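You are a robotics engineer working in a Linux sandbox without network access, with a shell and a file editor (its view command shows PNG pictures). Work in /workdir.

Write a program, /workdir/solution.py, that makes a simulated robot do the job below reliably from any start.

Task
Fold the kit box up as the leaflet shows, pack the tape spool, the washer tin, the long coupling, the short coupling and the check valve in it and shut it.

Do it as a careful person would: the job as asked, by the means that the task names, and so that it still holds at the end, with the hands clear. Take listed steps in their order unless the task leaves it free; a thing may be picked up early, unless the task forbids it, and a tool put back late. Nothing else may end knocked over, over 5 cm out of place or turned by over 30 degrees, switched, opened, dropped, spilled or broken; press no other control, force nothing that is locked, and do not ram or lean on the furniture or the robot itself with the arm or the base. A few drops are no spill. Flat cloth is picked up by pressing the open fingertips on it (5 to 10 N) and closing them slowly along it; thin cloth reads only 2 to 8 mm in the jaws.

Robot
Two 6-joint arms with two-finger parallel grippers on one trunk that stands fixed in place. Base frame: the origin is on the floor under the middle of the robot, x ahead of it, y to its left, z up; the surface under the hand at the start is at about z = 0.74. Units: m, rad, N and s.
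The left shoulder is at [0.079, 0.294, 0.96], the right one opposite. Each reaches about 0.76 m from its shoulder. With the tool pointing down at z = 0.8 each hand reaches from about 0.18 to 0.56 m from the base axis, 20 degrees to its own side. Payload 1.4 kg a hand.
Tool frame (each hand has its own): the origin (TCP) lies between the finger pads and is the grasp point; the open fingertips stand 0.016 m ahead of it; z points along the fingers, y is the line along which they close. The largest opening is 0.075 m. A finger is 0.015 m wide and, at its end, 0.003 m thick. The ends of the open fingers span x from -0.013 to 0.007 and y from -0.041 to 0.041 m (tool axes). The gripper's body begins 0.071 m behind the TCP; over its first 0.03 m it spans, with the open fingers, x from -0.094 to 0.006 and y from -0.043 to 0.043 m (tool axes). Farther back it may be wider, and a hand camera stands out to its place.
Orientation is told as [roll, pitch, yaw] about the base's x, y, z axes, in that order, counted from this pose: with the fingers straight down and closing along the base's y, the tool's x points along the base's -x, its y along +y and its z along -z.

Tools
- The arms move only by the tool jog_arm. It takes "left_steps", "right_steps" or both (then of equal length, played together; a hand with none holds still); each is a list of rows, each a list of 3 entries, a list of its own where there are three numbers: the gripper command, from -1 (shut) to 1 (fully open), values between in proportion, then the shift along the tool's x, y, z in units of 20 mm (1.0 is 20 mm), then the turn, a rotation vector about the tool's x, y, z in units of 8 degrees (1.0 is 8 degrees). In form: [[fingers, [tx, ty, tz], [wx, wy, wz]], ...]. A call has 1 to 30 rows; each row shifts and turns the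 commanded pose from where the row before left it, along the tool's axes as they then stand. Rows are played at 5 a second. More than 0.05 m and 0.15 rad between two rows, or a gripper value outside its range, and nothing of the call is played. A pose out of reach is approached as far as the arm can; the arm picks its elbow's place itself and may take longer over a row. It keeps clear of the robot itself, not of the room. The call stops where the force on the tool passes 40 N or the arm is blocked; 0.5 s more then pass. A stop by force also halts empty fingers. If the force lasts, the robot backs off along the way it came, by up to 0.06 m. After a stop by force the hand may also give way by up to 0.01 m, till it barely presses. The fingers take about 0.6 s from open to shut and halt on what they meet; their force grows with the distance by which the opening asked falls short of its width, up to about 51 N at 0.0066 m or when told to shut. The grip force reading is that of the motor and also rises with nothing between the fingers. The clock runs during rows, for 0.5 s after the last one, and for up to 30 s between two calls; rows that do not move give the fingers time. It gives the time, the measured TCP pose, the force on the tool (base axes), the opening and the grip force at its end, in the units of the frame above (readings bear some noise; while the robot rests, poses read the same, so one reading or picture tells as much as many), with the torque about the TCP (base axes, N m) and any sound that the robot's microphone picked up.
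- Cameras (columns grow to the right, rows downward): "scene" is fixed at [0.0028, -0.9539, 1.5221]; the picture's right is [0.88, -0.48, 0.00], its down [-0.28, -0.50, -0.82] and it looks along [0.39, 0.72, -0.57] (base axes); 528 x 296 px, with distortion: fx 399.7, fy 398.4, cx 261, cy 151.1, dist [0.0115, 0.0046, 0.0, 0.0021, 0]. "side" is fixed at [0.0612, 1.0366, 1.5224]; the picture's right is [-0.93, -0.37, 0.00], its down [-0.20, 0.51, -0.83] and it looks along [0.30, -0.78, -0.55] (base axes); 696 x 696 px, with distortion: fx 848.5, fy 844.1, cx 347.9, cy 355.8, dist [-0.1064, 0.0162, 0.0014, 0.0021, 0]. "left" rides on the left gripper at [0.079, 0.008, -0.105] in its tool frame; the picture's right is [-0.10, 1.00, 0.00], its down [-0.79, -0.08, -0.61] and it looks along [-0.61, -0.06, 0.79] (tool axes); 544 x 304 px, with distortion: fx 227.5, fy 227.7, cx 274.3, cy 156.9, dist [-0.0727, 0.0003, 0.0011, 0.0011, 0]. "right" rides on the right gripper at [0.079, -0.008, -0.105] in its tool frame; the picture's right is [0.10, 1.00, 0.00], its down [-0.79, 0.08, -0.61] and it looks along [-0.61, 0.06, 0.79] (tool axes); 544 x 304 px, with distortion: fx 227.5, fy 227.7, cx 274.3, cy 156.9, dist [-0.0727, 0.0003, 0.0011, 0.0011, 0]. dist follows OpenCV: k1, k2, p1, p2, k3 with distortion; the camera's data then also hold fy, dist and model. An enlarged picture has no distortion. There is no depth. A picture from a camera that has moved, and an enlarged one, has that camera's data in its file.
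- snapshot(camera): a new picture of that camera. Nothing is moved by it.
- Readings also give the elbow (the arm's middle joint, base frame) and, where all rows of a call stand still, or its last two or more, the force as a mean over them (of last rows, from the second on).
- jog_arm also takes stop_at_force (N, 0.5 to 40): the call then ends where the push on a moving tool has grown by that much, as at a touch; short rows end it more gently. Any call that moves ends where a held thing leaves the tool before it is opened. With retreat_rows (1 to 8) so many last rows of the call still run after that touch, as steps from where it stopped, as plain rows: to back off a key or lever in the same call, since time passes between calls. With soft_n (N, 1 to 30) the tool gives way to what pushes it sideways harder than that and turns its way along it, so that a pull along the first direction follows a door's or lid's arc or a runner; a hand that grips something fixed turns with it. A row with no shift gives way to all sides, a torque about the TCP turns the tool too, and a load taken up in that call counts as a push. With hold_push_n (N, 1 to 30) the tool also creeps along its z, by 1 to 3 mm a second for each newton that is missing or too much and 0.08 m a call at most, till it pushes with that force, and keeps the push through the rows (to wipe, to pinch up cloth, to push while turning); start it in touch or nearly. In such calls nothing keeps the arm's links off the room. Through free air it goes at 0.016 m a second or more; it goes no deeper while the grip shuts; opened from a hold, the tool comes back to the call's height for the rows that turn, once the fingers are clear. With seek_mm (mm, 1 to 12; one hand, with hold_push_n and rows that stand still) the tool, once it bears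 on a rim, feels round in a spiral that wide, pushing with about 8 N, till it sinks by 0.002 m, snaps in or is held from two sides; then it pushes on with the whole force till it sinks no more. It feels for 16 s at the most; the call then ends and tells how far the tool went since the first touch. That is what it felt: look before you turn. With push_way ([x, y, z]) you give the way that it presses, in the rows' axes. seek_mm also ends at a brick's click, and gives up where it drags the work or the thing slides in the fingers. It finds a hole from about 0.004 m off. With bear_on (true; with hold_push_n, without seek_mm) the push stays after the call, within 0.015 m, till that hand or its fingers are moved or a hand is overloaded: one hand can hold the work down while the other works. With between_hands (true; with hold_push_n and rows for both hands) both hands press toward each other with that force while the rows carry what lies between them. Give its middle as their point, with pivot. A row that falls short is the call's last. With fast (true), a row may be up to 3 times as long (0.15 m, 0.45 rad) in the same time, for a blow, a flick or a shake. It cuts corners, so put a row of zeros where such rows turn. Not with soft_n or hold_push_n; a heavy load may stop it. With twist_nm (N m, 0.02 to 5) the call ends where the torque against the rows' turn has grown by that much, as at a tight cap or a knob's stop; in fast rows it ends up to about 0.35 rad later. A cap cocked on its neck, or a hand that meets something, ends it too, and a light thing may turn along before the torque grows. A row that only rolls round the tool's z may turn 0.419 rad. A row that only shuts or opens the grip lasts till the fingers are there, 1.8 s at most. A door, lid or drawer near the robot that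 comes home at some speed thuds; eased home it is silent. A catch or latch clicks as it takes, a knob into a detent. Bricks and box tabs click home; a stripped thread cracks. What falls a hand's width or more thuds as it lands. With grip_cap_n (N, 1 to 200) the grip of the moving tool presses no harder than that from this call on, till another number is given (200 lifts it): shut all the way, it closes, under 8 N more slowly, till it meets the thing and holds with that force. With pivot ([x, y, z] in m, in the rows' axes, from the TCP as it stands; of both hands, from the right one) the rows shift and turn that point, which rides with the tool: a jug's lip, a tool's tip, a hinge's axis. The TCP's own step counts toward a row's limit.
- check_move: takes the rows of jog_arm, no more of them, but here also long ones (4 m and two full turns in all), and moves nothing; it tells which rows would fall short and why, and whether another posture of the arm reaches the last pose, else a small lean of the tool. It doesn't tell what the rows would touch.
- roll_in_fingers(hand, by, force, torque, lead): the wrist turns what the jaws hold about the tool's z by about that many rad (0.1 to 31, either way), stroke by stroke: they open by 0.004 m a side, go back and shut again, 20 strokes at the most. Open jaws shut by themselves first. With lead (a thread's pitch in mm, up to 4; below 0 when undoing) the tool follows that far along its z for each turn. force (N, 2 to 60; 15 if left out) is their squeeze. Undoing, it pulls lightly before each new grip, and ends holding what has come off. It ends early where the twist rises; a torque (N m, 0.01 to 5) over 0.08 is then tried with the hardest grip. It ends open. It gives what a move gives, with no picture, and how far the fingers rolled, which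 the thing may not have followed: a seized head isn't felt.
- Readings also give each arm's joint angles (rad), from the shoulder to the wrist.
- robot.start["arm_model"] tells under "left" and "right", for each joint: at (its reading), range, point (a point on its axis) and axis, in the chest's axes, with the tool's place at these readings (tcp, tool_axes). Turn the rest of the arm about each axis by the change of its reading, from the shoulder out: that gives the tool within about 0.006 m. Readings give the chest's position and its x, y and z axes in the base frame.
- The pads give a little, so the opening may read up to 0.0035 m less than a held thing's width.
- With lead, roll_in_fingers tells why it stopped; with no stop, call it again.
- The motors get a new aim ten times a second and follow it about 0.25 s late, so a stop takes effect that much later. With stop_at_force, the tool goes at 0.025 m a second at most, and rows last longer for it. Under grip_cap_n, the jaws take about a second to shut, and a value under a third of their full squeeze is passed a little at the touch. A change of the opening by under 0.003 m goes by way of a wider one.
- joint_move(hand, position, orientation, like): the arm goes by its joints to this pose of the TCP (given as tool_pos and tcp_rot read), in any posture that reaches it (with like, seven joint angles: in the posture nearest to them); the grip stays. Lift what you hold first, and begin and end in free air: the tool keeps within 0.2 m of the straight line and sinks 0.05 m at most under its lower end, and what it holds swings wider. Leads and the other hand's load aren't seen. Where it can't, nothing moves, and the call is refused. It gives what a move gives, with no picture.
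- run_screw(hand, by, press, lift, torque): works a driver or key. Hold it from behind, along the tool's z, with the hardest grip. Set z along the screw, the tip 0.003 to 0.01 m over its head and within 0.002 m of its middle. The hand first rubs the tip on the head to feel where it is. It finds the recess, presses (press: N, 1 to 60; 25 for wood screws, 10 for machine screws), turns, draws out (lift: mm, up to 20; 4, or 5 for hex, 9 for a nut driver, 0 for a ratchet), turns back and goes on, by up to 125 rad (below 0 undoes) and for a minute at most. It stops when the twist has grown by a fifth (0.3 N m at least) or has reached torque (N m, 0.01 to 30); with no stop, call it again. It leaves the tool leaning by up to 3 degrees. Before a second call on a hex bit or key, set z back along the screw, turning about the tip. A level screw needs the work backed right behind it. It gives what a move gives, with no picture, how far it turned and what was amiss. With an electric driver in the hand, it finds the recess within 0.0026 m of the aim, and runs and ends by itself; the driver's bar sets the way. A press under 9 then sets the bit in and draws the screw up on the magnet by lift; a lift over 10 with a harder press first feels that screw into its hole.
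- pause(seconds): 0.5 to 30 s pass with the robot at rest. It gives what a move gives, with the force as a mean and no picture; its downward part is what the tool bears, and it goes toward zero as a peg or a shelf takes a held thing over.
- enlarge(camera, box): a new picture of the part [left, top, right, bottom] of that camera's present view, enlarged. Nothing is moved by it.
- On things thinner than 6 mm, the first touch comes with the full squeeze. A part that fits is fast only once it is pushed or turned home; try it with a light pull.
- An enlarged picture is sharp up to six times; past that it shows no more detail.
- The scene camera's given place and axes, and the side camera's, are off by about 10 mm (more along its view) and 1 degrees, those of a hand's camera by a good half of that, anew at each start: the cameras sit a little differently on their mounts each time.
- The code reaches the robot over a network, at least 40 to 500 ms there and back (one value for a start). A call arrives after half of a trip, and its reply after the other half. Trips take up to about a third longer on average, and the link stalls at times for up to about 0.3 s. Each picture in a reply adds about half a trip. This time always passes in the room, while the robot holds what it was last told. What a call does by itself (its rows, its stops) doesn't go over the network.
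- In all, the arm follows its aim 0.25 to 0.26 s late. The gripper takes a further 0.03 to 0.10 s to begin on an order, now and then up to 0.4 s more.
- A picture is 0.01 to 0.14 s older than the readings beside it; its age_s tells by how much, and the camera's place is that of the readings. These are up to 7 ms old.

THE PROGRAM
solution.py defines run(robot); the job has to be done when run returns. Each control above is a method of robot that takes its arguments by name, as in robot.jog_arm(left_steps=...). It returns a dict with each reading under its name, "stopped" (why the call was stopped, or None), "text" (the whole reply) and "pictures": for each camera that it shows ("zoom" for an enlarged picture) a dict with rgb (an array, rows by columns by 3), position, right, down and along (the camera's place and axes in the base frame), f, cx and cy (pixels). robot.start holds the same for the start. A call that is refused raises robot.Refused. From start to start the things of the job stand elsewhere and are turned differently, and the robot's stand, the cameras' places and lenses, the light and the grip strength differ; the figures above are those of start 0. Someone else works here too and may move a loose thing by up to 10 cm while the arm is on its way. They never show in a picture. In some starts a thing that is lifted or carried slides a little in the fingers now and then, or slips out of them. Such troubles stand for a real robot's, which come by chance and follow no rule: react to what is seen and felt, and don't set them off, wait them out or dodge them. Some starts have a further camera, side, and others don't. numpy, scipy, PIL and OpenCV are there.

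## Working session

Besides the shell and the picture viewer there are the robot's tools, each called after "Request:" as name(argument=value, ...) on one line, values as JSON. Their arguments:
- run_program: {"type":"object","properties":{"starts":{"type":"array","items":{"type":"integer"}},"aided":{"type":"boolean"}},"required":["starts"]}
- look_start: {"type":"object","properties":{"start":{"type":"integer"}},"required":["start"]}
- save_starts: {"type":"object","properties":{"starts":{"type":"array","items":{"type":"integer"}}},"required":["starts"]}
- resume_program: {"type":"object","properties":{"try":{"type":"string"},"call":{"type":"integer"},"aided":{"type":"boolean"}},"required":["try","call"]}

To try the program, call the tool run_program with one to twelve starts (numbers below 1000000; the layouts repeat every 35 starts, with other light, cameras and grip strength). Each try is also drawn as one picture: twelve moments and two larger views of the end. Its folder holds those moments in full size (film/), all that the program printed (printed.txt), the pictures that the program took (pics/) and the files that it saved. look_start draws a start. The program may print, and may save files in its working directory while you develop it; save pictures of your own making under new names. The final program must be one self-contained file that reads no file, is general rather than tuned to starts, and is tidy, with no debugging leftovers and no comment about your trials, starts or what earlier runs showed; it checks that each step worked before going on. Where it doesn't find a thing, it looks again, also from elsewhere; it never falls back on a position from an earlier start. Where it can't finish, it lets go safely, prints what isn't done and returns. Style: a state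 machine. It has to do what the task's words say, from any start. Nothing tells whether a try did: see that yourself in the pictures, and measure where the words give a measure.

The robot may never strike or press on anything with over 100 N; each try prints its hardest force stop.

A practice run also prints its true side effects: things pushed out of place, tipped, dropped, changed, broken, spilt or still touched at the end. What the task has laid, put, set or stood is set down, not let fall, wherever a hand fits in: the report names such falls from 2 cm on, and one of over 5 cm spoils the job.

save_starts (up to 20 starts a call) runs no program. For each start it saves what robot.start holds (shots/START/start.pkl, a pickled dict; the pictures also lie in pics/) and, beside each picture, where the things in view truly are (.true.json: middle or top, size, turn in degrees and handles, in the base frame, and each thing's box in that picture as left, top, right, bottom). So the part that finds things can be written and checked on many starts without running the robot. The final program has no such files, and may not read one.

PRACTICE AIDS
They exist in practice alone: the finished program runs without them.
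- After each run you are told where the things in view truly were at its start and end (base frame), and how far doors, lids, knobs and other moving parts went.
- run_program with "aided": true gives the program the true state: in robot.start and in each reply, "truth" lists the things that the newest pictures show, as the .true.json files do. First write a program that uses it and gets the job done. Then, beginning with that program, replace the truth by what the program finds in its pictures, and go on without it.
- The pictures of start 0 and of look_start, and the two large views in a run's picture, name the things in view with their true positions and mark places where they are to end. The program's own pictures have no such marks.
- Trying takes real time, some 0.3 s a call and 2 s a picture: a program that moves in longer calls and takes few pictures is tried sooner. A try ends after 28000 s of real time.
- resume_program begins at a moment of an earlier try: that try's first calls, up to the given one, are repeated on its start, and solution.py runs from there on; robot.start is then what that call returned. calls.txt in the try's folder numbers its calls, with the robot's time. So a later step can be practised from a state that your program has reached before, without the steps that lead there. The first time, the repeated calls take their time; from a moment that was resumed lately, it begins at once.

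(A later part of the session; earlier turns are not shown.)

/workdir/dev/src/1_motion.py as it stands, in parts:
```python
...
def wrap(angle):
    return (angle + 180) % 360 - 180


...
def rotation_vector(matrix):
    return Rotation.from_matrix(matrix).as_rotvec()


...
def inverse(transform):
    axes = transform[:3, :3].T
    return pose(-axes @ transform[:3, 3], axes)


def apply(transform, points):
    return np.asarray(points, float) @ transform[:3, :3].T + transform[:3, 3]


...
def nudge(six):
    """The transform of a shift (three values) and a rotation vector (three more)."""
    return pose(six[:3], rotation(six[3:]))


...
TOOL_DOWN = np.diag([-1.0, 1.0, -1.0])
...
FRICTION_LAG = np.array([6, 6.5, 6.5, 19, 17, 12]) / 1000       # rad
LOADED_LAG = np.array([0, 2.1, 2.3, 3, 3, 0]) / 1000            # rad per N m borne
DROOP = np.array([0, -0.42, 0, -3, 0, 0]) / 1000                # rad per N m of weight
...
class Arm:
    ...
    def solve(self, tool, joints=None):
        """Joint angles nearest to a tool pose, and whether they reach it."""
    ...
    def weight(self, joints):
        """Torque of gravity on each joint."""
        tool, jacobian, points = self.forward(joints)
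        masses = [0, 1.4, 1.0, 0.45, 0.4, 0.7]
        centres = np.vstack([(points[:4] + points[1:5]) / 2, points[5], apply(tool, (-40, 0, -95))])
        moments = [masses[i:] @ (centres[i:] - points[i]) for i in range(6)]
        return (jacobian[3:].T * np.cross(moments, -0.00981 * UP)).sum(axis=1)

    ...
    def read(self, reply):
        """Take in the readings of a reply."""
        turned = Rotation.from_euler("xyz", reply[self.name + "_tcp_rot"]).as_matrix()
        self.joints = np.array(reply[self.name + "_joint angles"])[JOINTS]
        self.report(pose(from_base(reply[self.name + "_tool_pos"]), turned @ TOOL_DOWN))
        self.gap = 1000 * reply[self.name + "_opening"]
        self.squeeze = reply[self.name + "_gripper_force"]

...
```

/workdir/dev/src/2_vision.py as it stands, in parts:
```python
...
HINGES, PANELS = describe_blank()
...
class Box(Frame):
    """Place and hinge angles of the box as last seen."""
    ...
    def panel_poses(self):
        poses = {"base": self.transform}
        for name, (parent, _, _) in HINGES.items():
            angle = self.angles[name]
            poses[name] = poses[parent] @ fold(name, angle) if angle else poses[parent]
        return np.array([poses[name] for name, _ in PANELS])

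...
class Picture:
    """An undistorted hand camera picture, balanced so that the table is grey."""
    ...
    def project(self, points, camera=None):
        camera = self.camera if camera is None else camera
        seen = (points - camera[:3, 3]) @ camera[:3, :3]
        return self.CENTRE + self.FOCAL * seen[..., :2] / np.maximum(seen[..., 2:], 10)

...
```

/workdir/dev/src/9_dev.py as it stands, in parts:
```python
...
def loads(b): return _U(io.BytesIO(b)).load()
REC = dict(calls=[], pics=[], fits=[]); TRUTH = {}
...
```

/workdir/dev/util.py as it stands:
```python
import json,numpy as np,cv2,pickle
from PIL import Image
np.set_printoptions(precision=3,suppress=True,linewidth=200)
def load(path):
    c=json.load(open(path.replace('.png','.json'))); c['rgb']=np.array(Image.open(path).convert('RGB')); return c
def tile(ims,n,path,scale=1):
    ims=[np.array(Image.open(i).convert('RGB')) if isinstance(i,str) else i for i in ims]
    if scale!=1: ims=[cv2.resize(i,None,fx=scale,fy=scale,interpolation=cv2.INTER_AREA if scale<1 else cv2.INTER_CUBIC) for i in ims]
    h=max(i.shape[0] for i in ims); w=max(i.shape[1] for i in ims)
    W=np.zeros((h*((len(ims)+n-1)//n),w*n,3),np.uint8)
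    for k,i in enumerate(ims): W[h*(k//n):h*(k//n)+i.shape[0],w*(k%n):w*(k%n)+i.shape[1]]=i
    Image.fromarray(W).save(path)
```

Request:
run_program(starts=[13,7,17,10,2,9], aided=true)

```text
start 13: the program ran to its end; ended at 182 s after 90 calls; force stops 0; side effects: none; picture: runs/061_start13/film.png
truly, at the start (base frame, m): kit box middle [0.398, -0.116, 0.741], turned 0.0 degrees; tape spool middle [0.275, 0.282, 0.748], turned 92.0 degrees; kit box inside top [0.398, -0.114, 0.743], turned 0.0 degrees; washer tin middle [0.341, 0.249, 0.75], turned -176.0 degrees; long coupling middle [0.299, -0.309, 0.761], turned 121.0 degrees; short coupling middle [0.243, -0.447, 0.754], turned 141.0 degrees; check valve middle [0.304, -0.366, 0.752], turned -172.0 degrees; kit box left front ear middle [0.28, -0.217, 0.741], turned to 0.0 degrees (shut 90.0, open 0.0); kit box inner wall middle [0.397, -0.275, 0.741], turned to 0.0 degrees (shut 90.0, open 0.0); kit box wall top middle [0.397, -0.247, 0.741], turned to 0.0 degrees (shut 90.0, open 0.0); kit box front wall middle [0.397, -0.218, 0.741], turned to 0.0 degrees (shut 90.0, open 0.0); kit box left side middle [0.281, -0.115, 0.741], turned to -0.0 degrees (shut 90.0, open 0.0); kit box right front ear middle [0.515, -0.219, 0.741], turned to -0.0 degrees (shut 90.0, open 0.0); kit box lid flap middle [0.4, 0.176, 0.741], turned to 0.0 degrees (shut 90.0, open 0.0); kit box right side middle [0.515, -0.116, 0.742], turned to -0.0 degrees (shut 90.0, open 0.0); kit box left back ear middle [0.282, -0.013, 0.741], turned to 0.0 degrees (shut 90.0, open 0.0)
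truly, at the end (base frame, m): kit box middle [0.397, -0.095, 0.742], turned -1.0 degrees; tape spool middle [0.275, 0.282, 0.748], turned 92.0 degrees; kit box inside top [0.397, -0.094, 0.743], turned -1.0 degrees; washer tin middle [0.341, 0.249, 0.75], turned -176.0 degrees; long coupling middle [0.299, -0.309, 0.761], turned 121.0 degrees; short coupling middle [0.243, -0.447, 0.754], turned 141.0 degrees; check valve middle [0.304, -0.366, 0.752], turned -172.0 degrees; kit box inner wall middle [0.394, -0.255, 0.742], turned to -0.0 degrees (shut 90.0, open 0.0); kit box wall top middle [0.395, -0.226, 0.742], turned to -0.0 degrees (shut 90.0, open 0.0); kit box front wall middle [0.395, -0.197, 0.742], turned to 0.1 degrees (shut 90.0, open 0.0); kit box left front ear middle [0.278, -0.196, 0.742], turned to 0.2 degrees (shut 90.0, open 0.0); kit box lid flap middle [0.402, 0.196, 0.742], turned to 0.0 degrees (shut 90.0, open 0.0); kit box right front ear middle [0.512, -0.2, 0.742], turned to 0.2 degrees (shut 90.0, open 0.0); kit box left lid wing middle [0.294, 0.109, 0.742], turned to 0.3 degrees (shut 90.0, open 0.0); kit box left side middle [0.28, -0.093, 0.742], turned to 0.1 degrees (shut 90.0, open 0.0); kit box lid middle [0.401, 0.104, 0.742], turned to -0.1 degrees (shut 90.0, open 0.0)
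truly, parts that move: kit box left front ear turns from 90 (shut) to 0 (open) degrees: 0 at the start, 0 to 0.2 on the way, 0.2 at the end; kit box inner wall turns from 90 (shut) to 0 (open) degrees: 0 at the start, 0 to 0 on the way, -0 at the end; kit box wall top turns from 90 (shut) to 0 (open) degrees: 0 at the start, 0 to 0 on the way, -0 at the end; kit box front wall turns from 90 (shut) to 0 (open) degrees: 0 at the start, 0 to 0.1 on the way, 0.1 at the end; kit box left side turns from 90 (shut) to 0 (open) degrees: -0 at the start, -0 to 0.1 on the way, 0.1 at the end; kit box right front ear turns from 90 (shut) to 0 (open) degrees: -0 at the start, -0 to 0.2 on the way, 0.2 at the end; kit box lid flap turns from 90 (shut) to 0 (open) degrees: 0 at the start, 0 to 0 on the way, 0 at the end; kit box right side turns from 90 (shut) to 0 (open) degrees: -0 at the start, -0 to 0.2 on the way, 0.2 at the end

start 7: the program ran to its end; ended at 142 s after 88 calls; force stops 0; side effects: none; picture: runs/061_start7/film.png
truly, at the start (base frame, m): kit box middle [0.48, -0.018, 0.741], turned -177.0 degrees; tape spool middle [0.6, 0.238, 0.748], turned 68.0 degrees; kit box inside top [0.481, -0.019, 0.743], turned -177.0 degrees; washer tin middle [0.388, 0.226, 0.75], turned 156.0 degrees; long coupling middle [0.457, -0.527, 0.761], turned 88.0 degrees; short coupling middle [0.377, -0.417, 0.754], turned -55.0 degrees; check valve middle [0.566, -0.394, 0.752], turned -9.0 degrees; kit box right lid wing middle [0.386, -0.226, 0.741], turned to 0.0 degrees (shut 90.0, open 0.0); kit box right back ear middle [0.37, -0.126, 0.741], turned to 0.0 degrees (shut 90.0, open 0.0); kit box lid middle [0.492, -0.217, 0.741], turned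 to 0.0 degrees (shut 90.0, open 0.0); kit box back wall middle [0.487, -0.12, 0.741], turned to -0.0 degrees (shut 90.0, open 0.0); kit box right side middle [0.363, -0.025, 0.741], turned to 0.0 degrees (shut 90.0, open 0.0); kit box lid flap middle [0.498, -0.309, 0.741], turned to 0.0 degrees (shut 90.0, open 0.0); kit box left lid wing middle [0.599, -0.213, 0.741], turned to 0.0 degrees (shut 90.0, open 0.0); kit box right front ear middle [0.358, 0.078, 0.741], turned to -0.0 degrees (shut 90.0, open 0.0); kit box left back ear middle [0.603, -0.112, 0.741], turned to 0.0 degrees (shut 90.0, open 0.0)
truly, at the end (base frame, m): kit box middle [0.482, 0.002, 0.741], turned -178.0 degrees; tape spool middle [0.6, 0.238, 0.748], turned 68.0 degrees; kit box inside top [0.482, 0.001, 0.743], turned -178.0 degrees; washer tin middle [0.388, 0.226, 0.75], turned 156.0 degrees; long coupling middle [0.457, -0.527, 0.761], turned 88.0 degrees; short coupling middle [0.377, -0.417, 0.754], turned -55.0 degrees; check valve middle [0.566, -0.394, 0.752], turned -9.0 degrees; kit box right lid wing middle [0.381, -0.203, 0.742], turned to 0.0 degrees (shut 90.0, open 0.0); kit box lid flap middle [0.49, -0.289, 0.741], turned to -0.0 degrees (shut 90.0, open 0.0); kit box right front ear middle [0.362, 0.101, 0.742], turned to 0.0 degrees (shut 90.0, open 0.0); kit box inner wall middle [0.477, 0.162, 0.742], turned to -0.0 degrees (shut 90.0, open 0.0); kit box lid middle [0.488, -0.197, 0.741], turned to -0.0 degrees (shut 90.0, open 0.0); kit box wall top middle [0.478, 0.133, 0.742], turned to -0.0 degrees (shut 90.0, open 0.0); kit box right back ear middle [0.368, -0.103, 0.742], turned to 0.2 degrees (shut 90.0, open 0.0); kit box front wall middle [0.479, 0.105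, 0.742], turned to 0.2 degrees (shut 90.0, open 0.0); kit box back wall middle [0.485, -0.1, 0.741], turned to 0.0 degrees (shut 90.0, open 0.0)
truly, parts that move: kit box right lid wing turns from 90 (shut) to 0 (open) degrees: 0 at the start, 0 to 0 on the way, 0 at the end; kit box right back ear turns from 90 (shut) to 0 (open) degrees: 0 at the start, 0 to 0.2 on the way, 0.2 at the end; kit box lid turns from 90 (shut) to 0 (open) degrees: 0 at the start, -0.1 to 0 on the way, -0 at the end; kit box back wall turns from 90 (shut) to 0 (open) degrees: -0 at the start, -0 to 0.1 on the way, 0 at the end; kit box right side turns from 90 (shut) to 0 (open) degrees: 0 at the start, 0 to 0.2 on the way, 0.2 at the end; kit box lid flap turns from 90 (shut) to 0 (open) degrees: 0 at the start, 0 to 0 on the way, -0 at the end; kit box left lid wing turns from 90 (shut) to 0 (open) degrees: 0 at the start, 0 to 0 on the way, 0 at the end; kit box right front ear turns from 90 (shut) to 0 (open) degrees: -0 at the start, -0 to -0 on the way, 0 at the end

start 17: the program ran to its end; ended at 156 s after 90 calls; force stops 0; side effects: none; picture: runs/061_start17/film.png
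truly, at the start (base frame, m): kit box middle [0.337, -0.185, 0.741], turned 128.0 degrees; tape spool middle [0.359, 0.258, 0.748], turned -23.0 degrees; kit box inside top [0.335, -0.186, 0.743], turned 128.0 degrees; washer tin middle [0.507, 0.221, 0.75], turned -70.0 degrees; long coupling middle [0.418, -0.51, 0.761], turned 155.0 degrees; short coupling middle [0.568, -0.358, 0.754], turned -92.0 degrees; check valve middle [0.257, -0.538, 0.752], turned -165.0 degrees; kit box lid middle [0.181, -0.309, 0.741], turned to -0.0 degrees (shut 90.0, open 0.0); kit box back wall middle [0.257, -0.248, 0.741], turned to -0.0 degrees (shut 90.0, open 0.0); kit box left lid wing middle [0.244, -0.394, 0.741], turned to 0.0 degrees (shut 90.0, open 0.0); kit box left back ear middle [0.33, -0.34, 0.741], turned to 0.0 degrees (shut 90.0, open 0.0); kit box lid flap middle [0.108, -0.366, 0.741], turned to -0.0 degrees (shut 90.0, open 0.0); kit box right lid wing middle [0.112, -0.227, 0.741], turned to 0.0 degrees (shut 90.0, open 0.0); kit box right back ear middle [0.184, -0.157, 0.741], turned to 0.0 degrees (shut 90.0, open 0.0); kit box left side middle [0.41, -0.277, 0.741], turned to -0.0 degrees (shut 90.0, open 0.0); kit box right side middle [0.264, -0.093, 0.741], turned to 0.0 degrees (shut 90.0, open 0.0)
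truly, at the end (base frame, m): kit box middle [0.334, -0.18, 0.741], turned 129.0 degrees; tape spool middle [0.359, 0.258, 0.748], turned -23.0 degrees; kit box inside top [0.333, -0.181, 0.743], turned 129.0 degrees; washer tin middle [0.507, 0.221, 0.75], turned -70.0 degrees; long coupling middle [0.418, -0.51, 0.761], turned 155.0 degrees; short coupling middle [0.568, -0.358, 0.754], turned -92.0 degrees; check valve middle [0.257, -0.538, 0.752], turned -165.0 degrees; kit box left back ear middle [0.329, -0.335, 0.742], turned to 0.2 degrees (shut 90.0, open 0.0); kit box left lid wing middle [0.244, -0.39, 0.742], turned to -0.0 degrees (shut 90.0, open 0.0); kit box back wall middle [0.255, -0.244, 0.742], turned to 0.0 degrees (shut 90.0, open 0.0); kit box left side middle [0.408, -0.271, 0.742], turned to 0.0 degrees (shut 90.0, open 0.0); kit box lid middle [0.179, -0.305, 0.742], turned to -0.0 degrees (shut 90.0, open 0.0); kit box left front ear middle [0.487, -0.206, 0.742], turned to 0.0 degrees (shut 90.0, open 0.0); kit box lid flap middle [0.107, -0.363, 0.741], turned to -0.0 degrees (shut 90.0, open 0.0); kit box right back ear middle [0.181, -0.153, 0.742], turned to 0.1 degrees (shut 90.0, open 0.0); kit box right lid wing middle [0.11, -0.224, 0.742], turned to 0.0 degrees (shut 90.0, open 0.0)
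truly, parts that move: kit box lid turns from 90 (shut) to 0 (open) degrees: -0 at the start, -0 to -0 on the way, -0 at the end; kit box back wall turns from 90 (shut) to 0 (open) degrees: -0 at the start, -0 to -0 on the way, 0 at the end; kit box left lid wing turns from 90 (shut) to 0 (open) degrees: 0 at the start, 0 to 0 on the way, -0 at the end; kit box left back ear turns from 90 (shut) to 0 (open) degrees: 0 at the start, 0 to 0.2 on the way, 0.2 at the end; kit box lid flap turns from 90 (shut) to 0 (open) degrees: -0 at the start, -0 to -0 on the way, -0 at the end; kit box right lid wing turns from 90 (shut) to 0 (open) degrees: 0 at the start, 0 to 0 on the way, 0 at the end; kit box right back ear turns from 90 (shut) to 0 (open) degrees: 0 at the start, 0 to 0.1 on the way, 0.1 at the end; kit box left side turns from 90 (shut) to 0 (open) degrees: -0 at the start, -0 to -0 on the way, 0 at the end

start 10: the program ran to its end; ended at 178 s after 90 calls; force stops 0; side effects: none; picture: runs/061_start10/film.png
truly, at the start (base frame, m): kit box middle [0.486, -0.128, 0.741], turned 6.0 degrees; tape spool middle [0.432, 0.244, 0.748], turned 88.0 degrees; kit box inside top [0.486, -0.126, 0.743], turned 6.0 degrees; washer tin middle [0.752, 0.217, 0.75], turned -67.0 degrees; long coupling middle [0.338, -0.443, 0.761], turned 40.0 degrees; short coupling middle [0.314, -0.197, 0.754], turned -21.0 degrees; check valve middle [0.407, -0.378, 0.752], turned -154.0 degrees; kit box left front ear middle [0.38, -0.241, 0.741], turned to -0.0 degrees (shut 90.0, open 0.0); kit box inner wall middle [0.502, -0.286, 0.741], turned to -0.0 degrees (shut 90.0, open 0.0); kit box wall top middle [0.499, -0.258, 0.741], turned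 to -0.0 degrees (shut 90.0, open 0.0); kit box left lid wing middle [0.361, 0.064, 0.741], turned to 0.0 degrees (shut 90.0, open 0.0); kit box front wall middle [0.496, -0.229, 0.741], turned to -0.0 degrees (shut 90.0, open 0.0); kit box left back ear middle [0.36, -0.038, 0.741], turned to 0.0 degrees (shut 90.0, open 0.0); kit box left side middle [0.37, -0.139, 0.741], turned to 0.0 degrees (shut 90.0, open 0.0); kit box lid middle [0.467, 0.071, 0.741], turned to 0.0 degrees (shut 90.0, open 0.0); kit box back wall middle [0.476, -0.026, 0.741], turned to -0.0 degrees (shut 90.0, open 0.0)
truly, at the end (base frame, m): kit box middle [0.486, -0.128, 0.741], turned 5.0 degrees; tape spool middle [0.432, 0.244, 0.748], turned 88.0 degrees; kit box inside top [0.486, -0.126, 0.743], turned 5.0 degrees; washer tin middle [0.752, 0.217, 0.75], turned -67.0 degrees; long coupling middle [0.338, -0.443, 0.761], turned 40.0 degrees; short coupling middle [0.314, -0.197, 0.754], turned -21.0 degrees; check valve middle [0.407, -0.378, 0.752], turned -154.0 degrees; kit box left front ear middle [0.379, -0.241, 0.742], turned to 0.2 degrees (shut 90.0, open 0.0); kit box inner wall middle [0.501, -0.286, 0.742], turned to 0.0 degrees (shut 90.0, open 0.0); kit box wall top middle [0.498, -0.258, 0.742], turned to 0.0 degrees (shut 90.0, open 0.0); kit box left side middle [0.369, -0.139, 0.742], turned to 0.1 degrees (shut 90.0, open 0.0); kit box front wall middle [0.496, -0.229, 0.742], turned to 0.1 degrees (shut 90.0, open 0.0); kit box lid flap middle [0.458, 0.163, 0.742], turned to 0.2 degrees (shut 90.0, open 0.0); kit box left lid wing middle [0.361, 0.064, 0.742], turned to 0.0 degrees (shut 90.0, open 0.0); kit box left back ear middle [0.36, -0.037, 0.742],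 turned to 0.1 degrees (shut 90.0, open 0.0); kit box lid middle [0.467, 0.071, 0.742], turned to -0.1 degrees (shut 90.0, open 0.0)
truly, parts that move: kit box left front ear turns from 90 (shut) to 0 (open) degrees: -0 at the start, -0 to 0.2 on the way, 0.2 at the end; kit box inner wall turns from 90 (shut) to 0 (open) degrees: -0 at the start, -0 to -0 on the way, 0 at the end; kit box wall top turns from 90 (shut) to 0 (open) degrees: -0 at the start, -0 to -0 on the way, 0 at the end; kit box left lid wing turns from 90 (shut) to 0 (open) degrees: 0 at the start, 0 to 0.3 on the way, 0 at the end; kit box front wall turns from 90 (shut) to 0 (open) degrees: -0 at the start, -0 to 0.1 on the way, 0.1 at the end; kit box left back ear turns from 90 (shut) to 0 (open) degrees: 0 at the start, 0 to 0.1 on the way, 0.1 at the end; kit box left side turns from 90 (shut) to 0 (open) degrees: 0 at the start, 0 to 0.1 on the way, 0.1 at the end; kit box lid turns from 90 (shut) to 0 (open) degrees: 0 at the start, -0.1 to 0.1 on the way, -0.1 at the end

start 2: the program ran to its end; ended at 143 s after 88 calls; force stops 0; side effects: none; picture: runs/061_start2/film.png
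truly, at the start (base frame, m): kit box middle [0.494, 0.02, 0.741], turned -34.0 degrees; tape spool middle [0.355, 0.328, 0.748], turned 127.0 degrees; kit box inside top [0.495, 0.022, 0.743], turned -34.0 degrees; washer tin middle [0.531, 0.412, 0.75], turned 124.0 degrees; long coupling middle [0.34, -0.276, 0.761], turned 71.0 degrees; short coupling middle [0.668, -0.191, 0.754], turned 60.0 degrees; check valve middle [0.645, -0.287, 0.752], turned -26.0 degrees; kit box left side middle [0.397, 0.086, 0.741], turned to 0.0 degrees (shut 90.0, open 0.0); kit box left front ear middle [0.34, 0.001, 0.741], turned to -0.0 degrees (shut 90.0, open 0.0); kit box inner wall middle [0.405, -0.112, 0.741], turned to -0.0 degrees (shut 90.0, open 0.0); kit box left back ear middle [0.454, 0.17, 0.741], turned to 0.0 degrees (shut 90.0, open 0.0); kit box wall top middle [0.421, -0.088, 0.741], turned to -0.0 degrees (shut 90.0, open 0.0); kit box front wall middle [0.437, -0.064, 0.741], turned to -0.0 degrees (shut 90.0, open 0.0); kit box back wall middle [0.552, 0.105, 0.741], turned to -0.0 degrees (shut 90.0, open 0.0); kit box left lid wing middle [0.519, 0.248, 0.741], turned to 0.0 degrees (shut 90.0, open 0.0); kit box right front ear middle [0.534, -0.13, 0.741], turned to -0.0 degrees (shut 90.0, open 0.0)
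truly, at the end (base frame, m): kit box middle [0.495, 0.0, 0.741], turned -32.0 degrees; tape spool middle [0.355, 0.328, 0.748], turned 127.0 degrees; kit box inside top [0.496, 0.002, 0.743], turned -32.0 degrees; washer tin middle [0.531, 0.412, 0.75], turned 124.0 degrees; long coupling middle [0.34, -0.276, 0.761], turned 71.0 degrees; short coupling middle [0.668, -0.191, 0.754], turned 60.0 degrees; check valve middle [0.645, -0.287, 0.752], turned -26.0 degrees; kit box left lid wing middle [0.51, 0.228, 0.742], turned to 0.0 degrees (shut 90.0, open 0.0); kit box inner wall middle [0.412, -0.136, 0.742], turned to 0.0 degrees (shut 90.0, open 0.0); kit box left back ear middle [0.449, 0.148, 0.742], turned to 0.0 degrees (shut 90.0, open 0.0); kit box wall top middle [0.427, -0.112, 0.742], turned to 0.0 degrees (shut 90.0, open 0.0); kit box front wall middle [0.442, -0.087, 0.742], turned to 0.0 degrees (shut 90.0, open 0.0); kit box right front ear middle [0.542, -0.148, 0.742], turned to 0.2 degrees (shut 90.0, open 0.0); kit box left side middle [0.396, 0.061, 0.742], turned to 0.1 degrees (shut 90.0, open 0.0); kit box left front ear middle [0.342, -0.026, 0.742], turned to 0.1 degrees (shut 90.0, open 0.0); kit box lid middle [0.6, 0.17, 0.742], turned to -0.2 degrees (shut 90.0, open 0.0)
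truly, parts that move: kit box left side turns from 90 (shut) to 0 (open) degrees: 0 at the start, 0 to 0.1 on the way, 0.1 at the end; kit box left front ear turns from 90 (shut) to 0 (open) degrees: -0 at the start, -0 to 0.1 on the way, 0.1 at the end; kit box inner wall turns from 90 (shut) to 0 (open) degrees: -0 at the start, -0 to -0 on the way, 0 at the end; kit box left back ear turns from 90 (shut) to 0 (open) degrees: 0 at the start, 0 to 0 on the way, 0 at the end; kit box wall top turns from 90 (shut) to 0 (open) degrees: -0 at the start, -0 to -0 on the way, 0 at the end; kit box front wall turns from 90 (shut) to 0 (open) degrees: -0 at the start, -0 to -0 on the way, 0 at the end; kit box back wall turns from 90 (shut) to 0 (open) degrees: -0 at the start, -0 to 0.1 on the way, 0.1 at the end; kit box left lid wing turns from 90 (shut) to 0 (open) degrees: 0 at the start, 0 to 0 on the way, 0 at the end

start 9: the program ran to its end; ended at 175 s after 90 calls; force stops 0; side effects: none; picture: runs/061_start9/film.png
truly, at the start (base frame, m): kit box middle [0.373, -0.012, 0.741], turned -19.0 degrees; tape spool middle [0.27, 0.477, 0.748], turned -151.0 degrees; kit box inside top [0.373, -0.011, 0.743], turned -19.0 degrees; washer tin middle [0.489, 0.433, 0.75], turned 51.0 degrees; long coupling middle [0.607, -0.366, 0.761], turned 8.0 degrees; short coupling middle [0.352, -0.28, 0.754], turned -4.0 degrees; check valve middle [0.519, -0.119, 0.752], turned 161.0 degrees; kit box left lid wing middle [0.337, 0.214, 0.741], turned to 0.0 degrees (shut 90.0, open 0.0); kit box left back ear middle [0.294, 0.122, 0.741], turned to 0.0 degrees (shut 90.0, open 0.0); kit box lid middle [0.437, 0.176, 0.741], turned to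 0.0 degrees (shut 90.0, open 0.0); kit box back wall middle [0.405, 0.085, 0.741], turned to -0.0 degrees (shut 90.0, open 0.0); kit box lid flap middle [0.466, 0.264, 0.741], turned to 0.0 degrees (shut 90.0, open 0.0); kit box left side middle [0.262, 0.025, 0.741], turned to 0.0 degrees (shut 90.0, open 0.0); kit box right lid wing middle [0.538, 0.145, 0.741], turned to 0.0 degrees (shut 90.0, open 0.0); kit box right back ear middle [0.516, 0.046, 0.741], turned to 0.0 degrees (shut 90.0, open 0.0); kit box right side middle [0.484, -0.05, 0.741], turned to 0.0 degrees (shut 90.0, open 0.0)
truly, at the end (base frame, m): kit box middle [0.374, -0.027, 0.741], turned -18.0 degrees; tape spool middle [0.27, 0.477, 0.748], turned -151.0 degrees; kit box inside top [0.375, -0.025, 0.743], turned -18.0 degrees; washer tin middle [0.489, 0.433, 0.75], turned 51.0 degrees; long coupling middle [0.607, -0.366, 0.761], turned 8.0 degrees; short coupling middle [0.352, -0.28, 0.754], turned -4.0 degrees; check valve middle [0.519, -0.119, 0.752], turned 161.0 degrees; kit box left lid wing middle [0.335, 0.199, 0.742], turned to 0.0 degrees (shut 90.0, open 0.0); kit box lid flap middle [0.464, 0.251, 0.741], turned to 0.0 degrees (shut 90.0, open 0.0); kit box inner wall middle [0.325, -0.179, 0.742], turned to 0.1 degrees (shut 90.0, open 0.0); kit box wall top middle [0.334, -0.152, 0.742], turned to 0.1 degrees (shut 90.0, open 0.0); kit box lid middle [0.436, 0.163, 0.742], turned to -0.1 degrees (shut 90.0, open 0.0); kit box front wall middle [0.343, -0.124, 0.742], turned to 0.1 degrees (shut 90.0, open 0.0); kit box right front ear middle [0.454, -0.16, 0.742], turned to 0.0 degrees (shut 90.0, open 0.0); kit box left back ear middle [0.294, 0.106, 0.742], turned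 to 0.2 degrees (shut 90.0, open 0.0); kit box left front ear middle [0.231, -0.088, 0.742], turned to 0.0 degrees (shut 90.0, open 0.0)
truly, parts that move: kit box left lid wing turns from 90 (shut) to 0 (open) degrees: 0 at the start, 0 to 0 on the way, 0 at the end; kit box left back ear turns from 90 (shut) to 0 (open) degrees: 0 at the start, 0 to 0.2 on the way, 0.2 at the end; kit box lid turns from 90 (shut) to 0 (open) degrees: 0 at the start, -0.1 to 0 on the way, -0.1 at the end; kit box back wall turns from 90 (shut) to 0 (open) degrees: -0 at the start, -0 to 0.1 on the way, 0 at the end; kit box lid flap turns from 90 (shut) to 0 (open) degrees: 0 at the start, 0 to 0 on the way, 0 at the end; kit box left side turns from 90 (shut) to 0 (open) degrees: 0 at the start, 0 to 0.1 on the way, 0.1 at the end; kit box right lid wing turns from 90 (shut) to 0 (open) degrees: 0 at the start, 0 to 0 on the way, 0 at the end; kit box right back ear turns from 90 (shut) to 0 (open) degrees: 0 at the start, 0 to 0.1 on the way, 0.1 at the end
```

```bash
cd /workdir; for d in $(ls -d runs/061*); do echo $d; sed 's/np.int64//g;s/np.float64//g' $d/log.txt | grep -v '^left\|^right\|^touch' | sed "s/'angles.*}}//" | cut -c1-520; grep '^left\|^right' $d/log.txt | sed 's/.*\[np.float64(//;s/), np.float64(/,/;s/)\]//' | tr '\n' ' '; echo; done
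```

```text
runs/061_start10
{'x': (493.4911173513703), 'y': (-132.765621652923), 'yaw': (4.920148506994141), 'mirror': 1,  [1.901 1.069 2.294 1.82  1.449 3.149 1.987 5.469 3.301 3.876 1.381 2.123 1.956 1.838 1.804 2.006 1.679 2.655 2.151 2.697 1.265] [(array([ 0.012,  0.011, -0.008, -0.043,  0.011, -0.013]), array([ 0.608,  1.469, -5.884, -0.005, -0.006, -0.004])), (array([-0.006, -0.   , -0.003, -0.019,  0.003, -0.045]), array([-3.325,  1.795, -0.259, -0.006, -0.001, -0.002]))]
real 1798058854.2241771 1798059014.7373865
0.99,0.39 1.0,0.51 1.0,0.48 1.0,0.48 1.0,0.45 0.99,0.47 1.0,0.45 0.99,0.55 0.92,0.4 0.99,0.48 0.98,0.4 1.0,0.43 0.99,0.45 1.0,0.4 0.99,0.42 0.99,0.45 1.0,0.49 0.99,0.57 0.9,0.41 0.99,0.44 1.0,0.5 
runs/061_start13
{'x': (394.2746440057044), 'y': (-118.28807428462483), 'yaw': (-1.8508323264704252), 'mirror': 1,  [2.576 2.868 1.716 0.825 1.21  3.526 1.919 4.733 5.041 4.565 1.708 1.711 2.471 2.381 1.495 2.583 1.652 2.603 2.263 2.544 1.461] [(array([ 0.033,  0.011, -0.01 , -0.02 ,  0.046, -0.064]), array([ 4.036,  2.843, -0.704, -0.   ,  0.   ,  0.002])), (array([-0.035, -0.005,  0.012,  0.026, -0.017,  0.074]), array([ 6.038,  1.941, -3.002, -0.001,  0.009,  0.008]))]
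real 1798058850.276098 1798059010.800945
0.98,0.43 0.98,0.45 0.99,0.44 0.99,0.43 0.97,0.43 0.99,0.53 0.98,0.43 0.99,0.57 0.99,0.38 1.0,0.48 0.99,0.41 0.98,0.39 0.99,0.51 0.98,0.38 0.97,0.42 0.99,0.44 0.98,0.5 0.98,0.42 0.96,0.39 0.97,0.4 0.99,0.46 
runs/061_start17
{'x': (347.81751304206716), 'y': (-183.59590328393358), 'yaw': (-50.99042985474378), 'mirror': -1,  [3.654 2.248 1.763 2.277 6.019 1.87  1.329 1.267 1.293 0.787 2.494 1.108 1.739 1.433] [(array([-0.03 ,  0.033, -0.016,  0.004, -0.004,  0.03 ]), array([  1.958,   0.38 , -16.885,   0.006,   0.   ,  -0.003])), (array([ 0.011, -0.005, -0.013, -0.036,  0.007, -0.031]), array([ 1.457,  3.991,  0.244, -0.001,  0.003, -0.001]))]
real 1798058909.2460055 1798059049.1952806
0.56,0.97 0.31,0.69 0.31,0.73 0.29,0.73 0.28,0.68 0.33,0.32 0.38,0.97 0.58,0.57 0.48,1.0 0.41,0.99 0.41,0.98 0.51,0.96 0.37,0.85 0.42,0.2 0.26,0.25 0.4,0.79 0.42,0.97 0.52,0.87 0.39,0.98 0.26,0.23 0.45,0.97 
runs/061_start2
{'x': (485.40663411046063), 'y': (20.361382482494633), 'yaw': (-33.89047392374138), 'mirror': 1,  [1.777 2.13  1.833 1.611 1.355 1.455 1.915 1.957 2.513 3.014 1.198 1.839 1.958 1.766 1.243 2.162 2.028 1.287 2.555 1.821] [(array([-0.011, -0.006,  0.024,  0.024, -0.038, -0.086]), array([-1.155, -3.228, -3.244, -0.006,  0.001,  0.006])), (array([-0.   ,  0.021, -0.018,  0.044,  0.01 , -0.035]), array([ -3.779,   8.888, -12.367,  -0.013,   0.   ,  -0.   ]))]
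real 1798058909.1749504 1798059042.2773306
0.99,0.48 1.0,0.42 0.99,0.45 1.0,0.48 1.0,0.4 1.0,0.55 1.0,0.44 1.0,0.45 0.99,0.41 0.99,0.41 1.0,0.44 0.88,0.46 0.92,0.78 0.98,0.51 0.97,0.49 0.97,0.46 0.97,0.5 0.98,0.45 0.99,0.61 0.85,0.47 
runs/061_start7
{'x': (491.9957291685993), 'y': (2.0770103288923196), 'yaw': (4.922881991290984), 'mirror': -1,  [1.157 2.051 2.722 3.102 5.135 4.049 4.04  2.732 1.104 2.96  1.519 1.03  1.262] [(array([-0.016,  0.016, -0.017, -0.004,  0.072, -0.044]), array([ 2.75 ,  1.886, -7.712, -0.015,  0.004,  0.004])), (array([ 0.026,  0.017, -0.026, -0.057, -0.014,  0.091]), array([-0.911,  1.476,  1.688,  0.005,  0.002,  0.007]))]
real 1798058854.3504324 1798058992.307999
0.4,0.82 0.46,0.99 0.5,1.0 0.4,1.0 0.4,1.0 0.47,0.99 0.47,0.99 0.49,0.96 0.48,0.99 0.3,0.88 0.39,0.55 0.38,0.85 0.05,0.12 0.0,0.2 0.48,0.99 0.51,0.5 0.39,0.34 0.59,0.19 0.3,0.75 0.39,0.54 
runs/061_start9
{'x': (379.7808695200244), 'y': (-7.730813982857719), 'yaw': (-18.15396055881983), 'mirror': 1,  [1.667 1.32  1.401 3.414 1.422 2.284 2.329 2.625 2.108 1.954 1.306 1.32  1.256 1.426 1.775 2.619 2.935 3.553 3.997 2.856 0.967] [(array([-0.029, -0.003,  0.009, -0.014, -0.018,  0.045]), array([ 1.311, -3.554,  8.486, -0.004,  0.013,  0.005])), (array([-0.013,  0.012, -0.007, -0.034, -0.049, -0.023]), array([ 4.11 , -1.508,  5.108, -0.012,  0.008,  0.002]))]
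real 1798058839.6327703 1798058997.2304325
1.0,0.41 0.99,0.45 0.99,0.4 1.0,0.46 0.99,0.46 0.98,0.54 0.99,0.5 1.0,0.51 0.99,0.45 1.0,0.42 0.99,0.36 0.99,0.46 1.0,0.4 1.0,0.47 1.0,0.43 1.0,0.5 1.0,0.46 1.0,0.49 0.98,0.39 0.98,0.48 0.99,0.42 
```

```bash
cd /workdir
cat > dev/off.py <<'E'
"""offline access to recorded runs, with the present sources"""
import os,sys,glob,pickle,json
sys.path.insert(0,'/workdir/dev')
from PIL import Image
from util import tile
os.makedirs('/tmp/off',exist_ok=True); os.chdir('/tmp/off'); STATE=None; STOP=None
exec(''.join(open(f).read() for f in sorted(glob.glob('/workdir/dev/src/*.py'))))
os.chdir('/workdir'); np.set_printoptions(legacy='1.25')
class Run:
    def __init__(s,d):
        s.d=d=glob.glob(f'/workdir/runs/{d}')[0]; s.rec=loads(open(d+'/rec.pkl','rb').read()); s.pics=s.rec['pics']; s.calls=s.rec['calls']; s.job=s.rec['job']
        f=[x for x in sorted(glob.glob(d+'/pics/*.png'),key=lambda x:int(x.split('/')[-1].split('_')[0])) if '/000_' not in x and ('left' in x.split('/')[-1] or 'right' in x.split('/')[-1])]
        s.files=f[len(f)-len(s.pics):]
    def hand(s,i): return s.files[i].split('_')[-1][:-4]
    def rgb(s,i): return np.array(Image.open(s.files[i]).convert('RGB'))
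    def picture(s,i,camera=None):
        p=s.pics[i]; r=Picture(dict(p['raw'],rgb=s.rgb(i)),p['camera'],p['blockers']); REC['pics'].clear()
        if camera is not None: r.camera=camera
        return r
def true_box(tr):
    k=tr['kit box']; m=1 if abs(k['yaw'])<90 else -1
    return Box(k['centre'][0]*1000,k['centre'][1]*1000,k['yaw'] if m>0 else wrap(k['yaw']+180),m)
def draw(p,box=None,camera=None):
    im=np.clip(p.rgb,0,255).astype(np.uint8); im[~p.valid]=im[~p.valid]//2+np.uint8([0,0,70])
    if box is not None:
        for T,(n,o) in zip(box.panel_poses(),PANELS): cv2.polylines(im,[np.int32(16*p.project(apply(T,o),camera))],True,(255,0,0),1,cv2.LINE_AA,4)
    return im
E
cat > /tmp/t.py <<'E'
import sys; sys.path.insert(0,'/workdir/dev')
from off import *
ims=[]
for n in (13,7,17,10,2,9):
    R=Run(f'061_start{n}'); last=None
    print(n,len(R.pics),len(R.files),end=' ')
    for i,p in enumerate(R.pics):
        k=p['truth']['kit box']; k=(*k['centre'][:2],k['yaw'])
        if k!=last: print(i,k,end=' '); last=k
    print()
for n,i in ((7,19),(7,20),(7,24),(17,1),(17,5),(17,20),(2,19),(13,7),(13,16)):
    R=Run(f'061_start{n}'); ims.append(draw(R.picture(i)))
tile(ims,3,'/tmp/o.png',.8)
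E
python3 /tmp/t.py; grep -h touch runs/061_start{13,2}/log.txt | cut -c7-
```

```text
13 34 34 0 (0.398, -0.116, 0.0) 30 (0.399, -0.107, -1.0) 33 (0.397, -0.095, -1.0) 
7 33 33 0 (0.48, -0.018, -177.0) 29 (0.482, -0.011, -177.0) 32 (0.482, 0.002, -178.0) 
17 34 34 0 (0.337, -0.185, 128.0) 30 (0.335, -0.193, 128.0) 31 (0.335, -0.192, 128.0) 33 (0.334, -0.18, 129.0) 
10 34 34 0 (0.486, -0.128, 6.0) 30 (0.488, -0.14, 7.0) 33 (0.486, -0.128, 5.0) 
2 33 33 0 (0.494, 0.02, -34.0) 29 (0.493, 0.009, -33.0) 32 (0.495, 0.0, -32.0) 
9 34 34 0 (0.373, -0.012, -19.0) 30 (0.373, -0.02, -18.0) 33 (0.374, -0.027, -18.0) 
left (-10, 10, 0) 4 [-6.1  1.4  0.7]
left (-10, 10, 0) 10 [-6.2  2.   0. ]
left (-10, 10, 0) 20 [-6.8  2.4 -1.1]
left (-10, 10, 0) 4 [-5.8  2.   0.6]
left (-90, 12, -10) 4 [-7.   3.2  6.8]
left (-90, 12, -10) 10 [-7.5  3.7  6.2]
left (-90, 12, -10) 20 [-8.1  5.4  5.3]
left (-90, 12, -10) 4 [-6.6  3.7  6.8]
right (-10, 10, 0) 4 [-4.3 -0.6  4. ]
right (-10, 10, 0) 10 [-5.1 -1.   3.3]
right (-10, 10, 0) 20 [-5.9 -0.8  2.1]
right (-10, 10, 0) 4 [-4.3  0.   3.9]
left (-10, 10, 0) 4 [-4.9  0.6  3.1]
left (-10, 10, 0) 10 [-5.   1.1  2. ]
left (-10, 10, 0) 20 [-6.2  0.9  0.4]
left (-10, 10, 0) 4 [-4.9  0.2  3. ]
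left (-90, 12, -10) 4 [-6.4  3.1  8.7]
left (-90, 12, -10) 10 [-7.5  2.6  7.8]
left (-90, 12, -10) 20 [-9.8  2.4  5.6]
left (-90, 12, -10) 4 [-6.5  2.9  8.5]
right (-10, 10, 0) 4 [-6.9  1.   0.3]
right (-10, 10, 0) 10 [-6.9  1.4 -1.1]
right (-10, 10, 0) 20 [-7.8  1.7 -3. ]
right (-10, 10, 0) 4 [-6.3  2.  -0.3]
```

View /tmp/o.png

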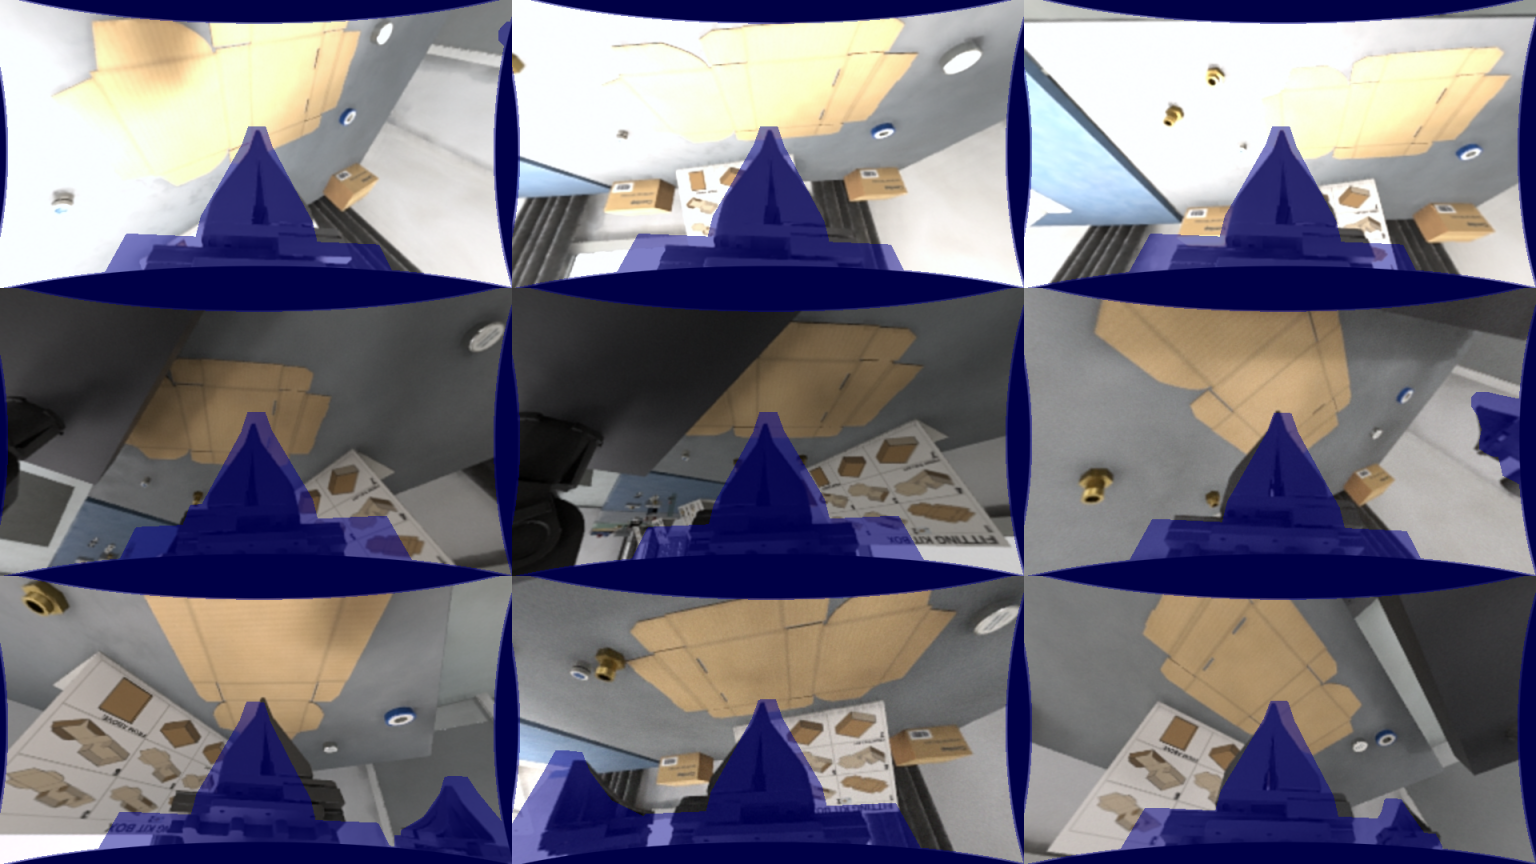

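```bash
cd /workdir; cat > /tmp/t1.py <<'E'
import sys; sys.path.insert(0,'/workdir/dev')
from off import *
for n in (13,7,17,10,2,9):
    R=Run(f'061_start{n}')
    for h in ('left','right'):
        a=[x for x in R.job.driver.arms if x.name==h][0]; a.read(R.rec['start']); P0=a.reported; D=[]
        for c in R.calls:
            if c['name']!='jog_arm' or h+'_steps' not in c['args'] or len(c['args'][h+'_steps'])==30: continue
            s=c['arms'][h]
            if np.abs(s['wrench']).max()>0: continue
            C=s['command']
            for r in c['args'][h+'_steps']: C=C@nudge(np.r_[np.array(r[1])*20,np.radians(np.array(r[2])*8)])
            a.read(c['r']); D.append((C,a.joints,s['heading'],s['wanted'],a.weight(a.joints)))
        def res(x,fr=True):
            G=P0@nudge(x[:6])@inverse(P0)
            return np.array([(a.solve(G@C,q)[0]-q-((FRICTION_LAG+LOADED_LAG*np.abs(g))*d*(1+x[6])+DROOP*g))*[1,1,1,.4,.4,.3] for C,q,d,w,g in D])*1000
        r=least_squares(lambda x:res(x).ravel(),np.zeros(7),x_scale=[1,1,1,.003,.003,.003,.1],diff_step=None,loss='soft_l1',f_scale=2,jac=lambda x:np.transpose([(res(x+e)-res(x)).ravel()/e.sum() for e in np.diag([.3,.3,.3,.001,.001,.001,.05])]),max_nfev=6)
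        C0=P0@nudge(r.x[:6])
        print(n,h[0],len(D),'P0',P0[:3,3].round(1),np.round(R.rec['start'][h+'_tcp_rot'],3),'C0',C0[:3,3].round(1),rotation_vector(C0[:3,:3]@TOOL_DOWN),round(r.x[6],2),res(np.zeros(7)).std().round(1),res(r.x).std(0).round(1))
E
python3 /tmp/t1.py
```

```text
13 l 24 P0 [300.  387.1 209. ] [0.011 0.039 0.012] C0 [299.3 386.7 208.6] [0.011 0.04  0.009] 0.03 6.8 [ 4.7  7.2 11.2  4.1  1.6  1.6]
13 r 20 P0 [ 311.4 -301.6  209.9] [ 0.014 -0.016  0.021] C0 [ 311.1 -301.8  209.5] [ 0.011 -0.013  0.022] 0.15 5.0 [3.9 5.4 8.6 1.9 3.3 2.2]
7 l 23 P0 [290.9 410.4 209.5] [0.009 0.035 0.01 ] C0 [290.4 410.5 209.3] [0.01  0.037 0.01 ] 0.03 3.8 [3.4 3.6 5.9 1.8 2.3 1.5]
7 r 20 P0 [ 334.9 -209.5  246.2] [ 0.021 -0.007  0.01 ] C0 [ 334.2 -209.3  245.4] [ 0.02  -0.005  0.014] -0.0 3.9 [2.  3.9 4.2 2.1 3.4 2.4]
17 l 24 P0 [310.6 357.5 209. ] [-0.01   0.026  0.013] C0 [310.5 357.5 208.2] [-0.012  0.026  0.011] 0.0 5.6 [3.6 5.  9.7 2.5 2.6 2.1]
17 r 20 P0 [ 242.4 -309.3  209.9] [ 0.016 -0.014  0.019] C0 [ 242.6 -309.1  209.2] [ 0.016 -0.014  0.022] -0.07 5.9 [7.6 5.9 8.3 2.7 3.3 3.4]
10 l 24 P0 [271.8  48.7 244.4] [-0.002 -0.024 -0.018] C0 [271.1  48.5 243.5] [ 0.001 -0.02  -0.016] -0.0 5.4 [3.3 5.7 9.6 3.5 3.1 2.7]
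10 r 20 P0 [ 365.2 -313.5  209.8] [ 0.007 -0.016  0.021] C0 [ 364.9 -313.8  209.1] [ 0.007 -0.015  0.023] 0.02 4.3 [2.9 3.7 6.5 2.3 2.9 1.9]
2 l 24 P0 [316.2 103.3 231.6] [-0.023 -0.007 -0.017] C0 [316.2 102.8 230.9] [-0.024 -0.006 -0.019] 0.06 4.2 [3.2 4.3 6.3 2.9 3.2 2.7]
2 r 19 P0 [ 308.1 -126.   254.4] [ 0.021 -0.005  0.014] C0 [ 307.4 -125.7  253.8] [ 0.02  -0.     0.015] 0.09 4.5 [4.7 4.3 7.1 2.9 1.5 1.5]
9 l 24 P0 [361.4 155.9 210.8] [-0.026 -0.009 -0.016] C0 [361.3 155.8 209.4] [-0.026 -0.006 -0.017] 0.09 4.5 [5.  3.4 7.7 2.9 2.8 2.3]
9 r 20 P0 [ 334.4 -513.1  213.3] [-0.026 -0.012 -0.017] C0 [ 332.3 -513.8  213.7] [-0.029 -0.007 -0.018] 0.08 4.5 [4.8 3.4 5.1 1.6 1.2 2.2]
```

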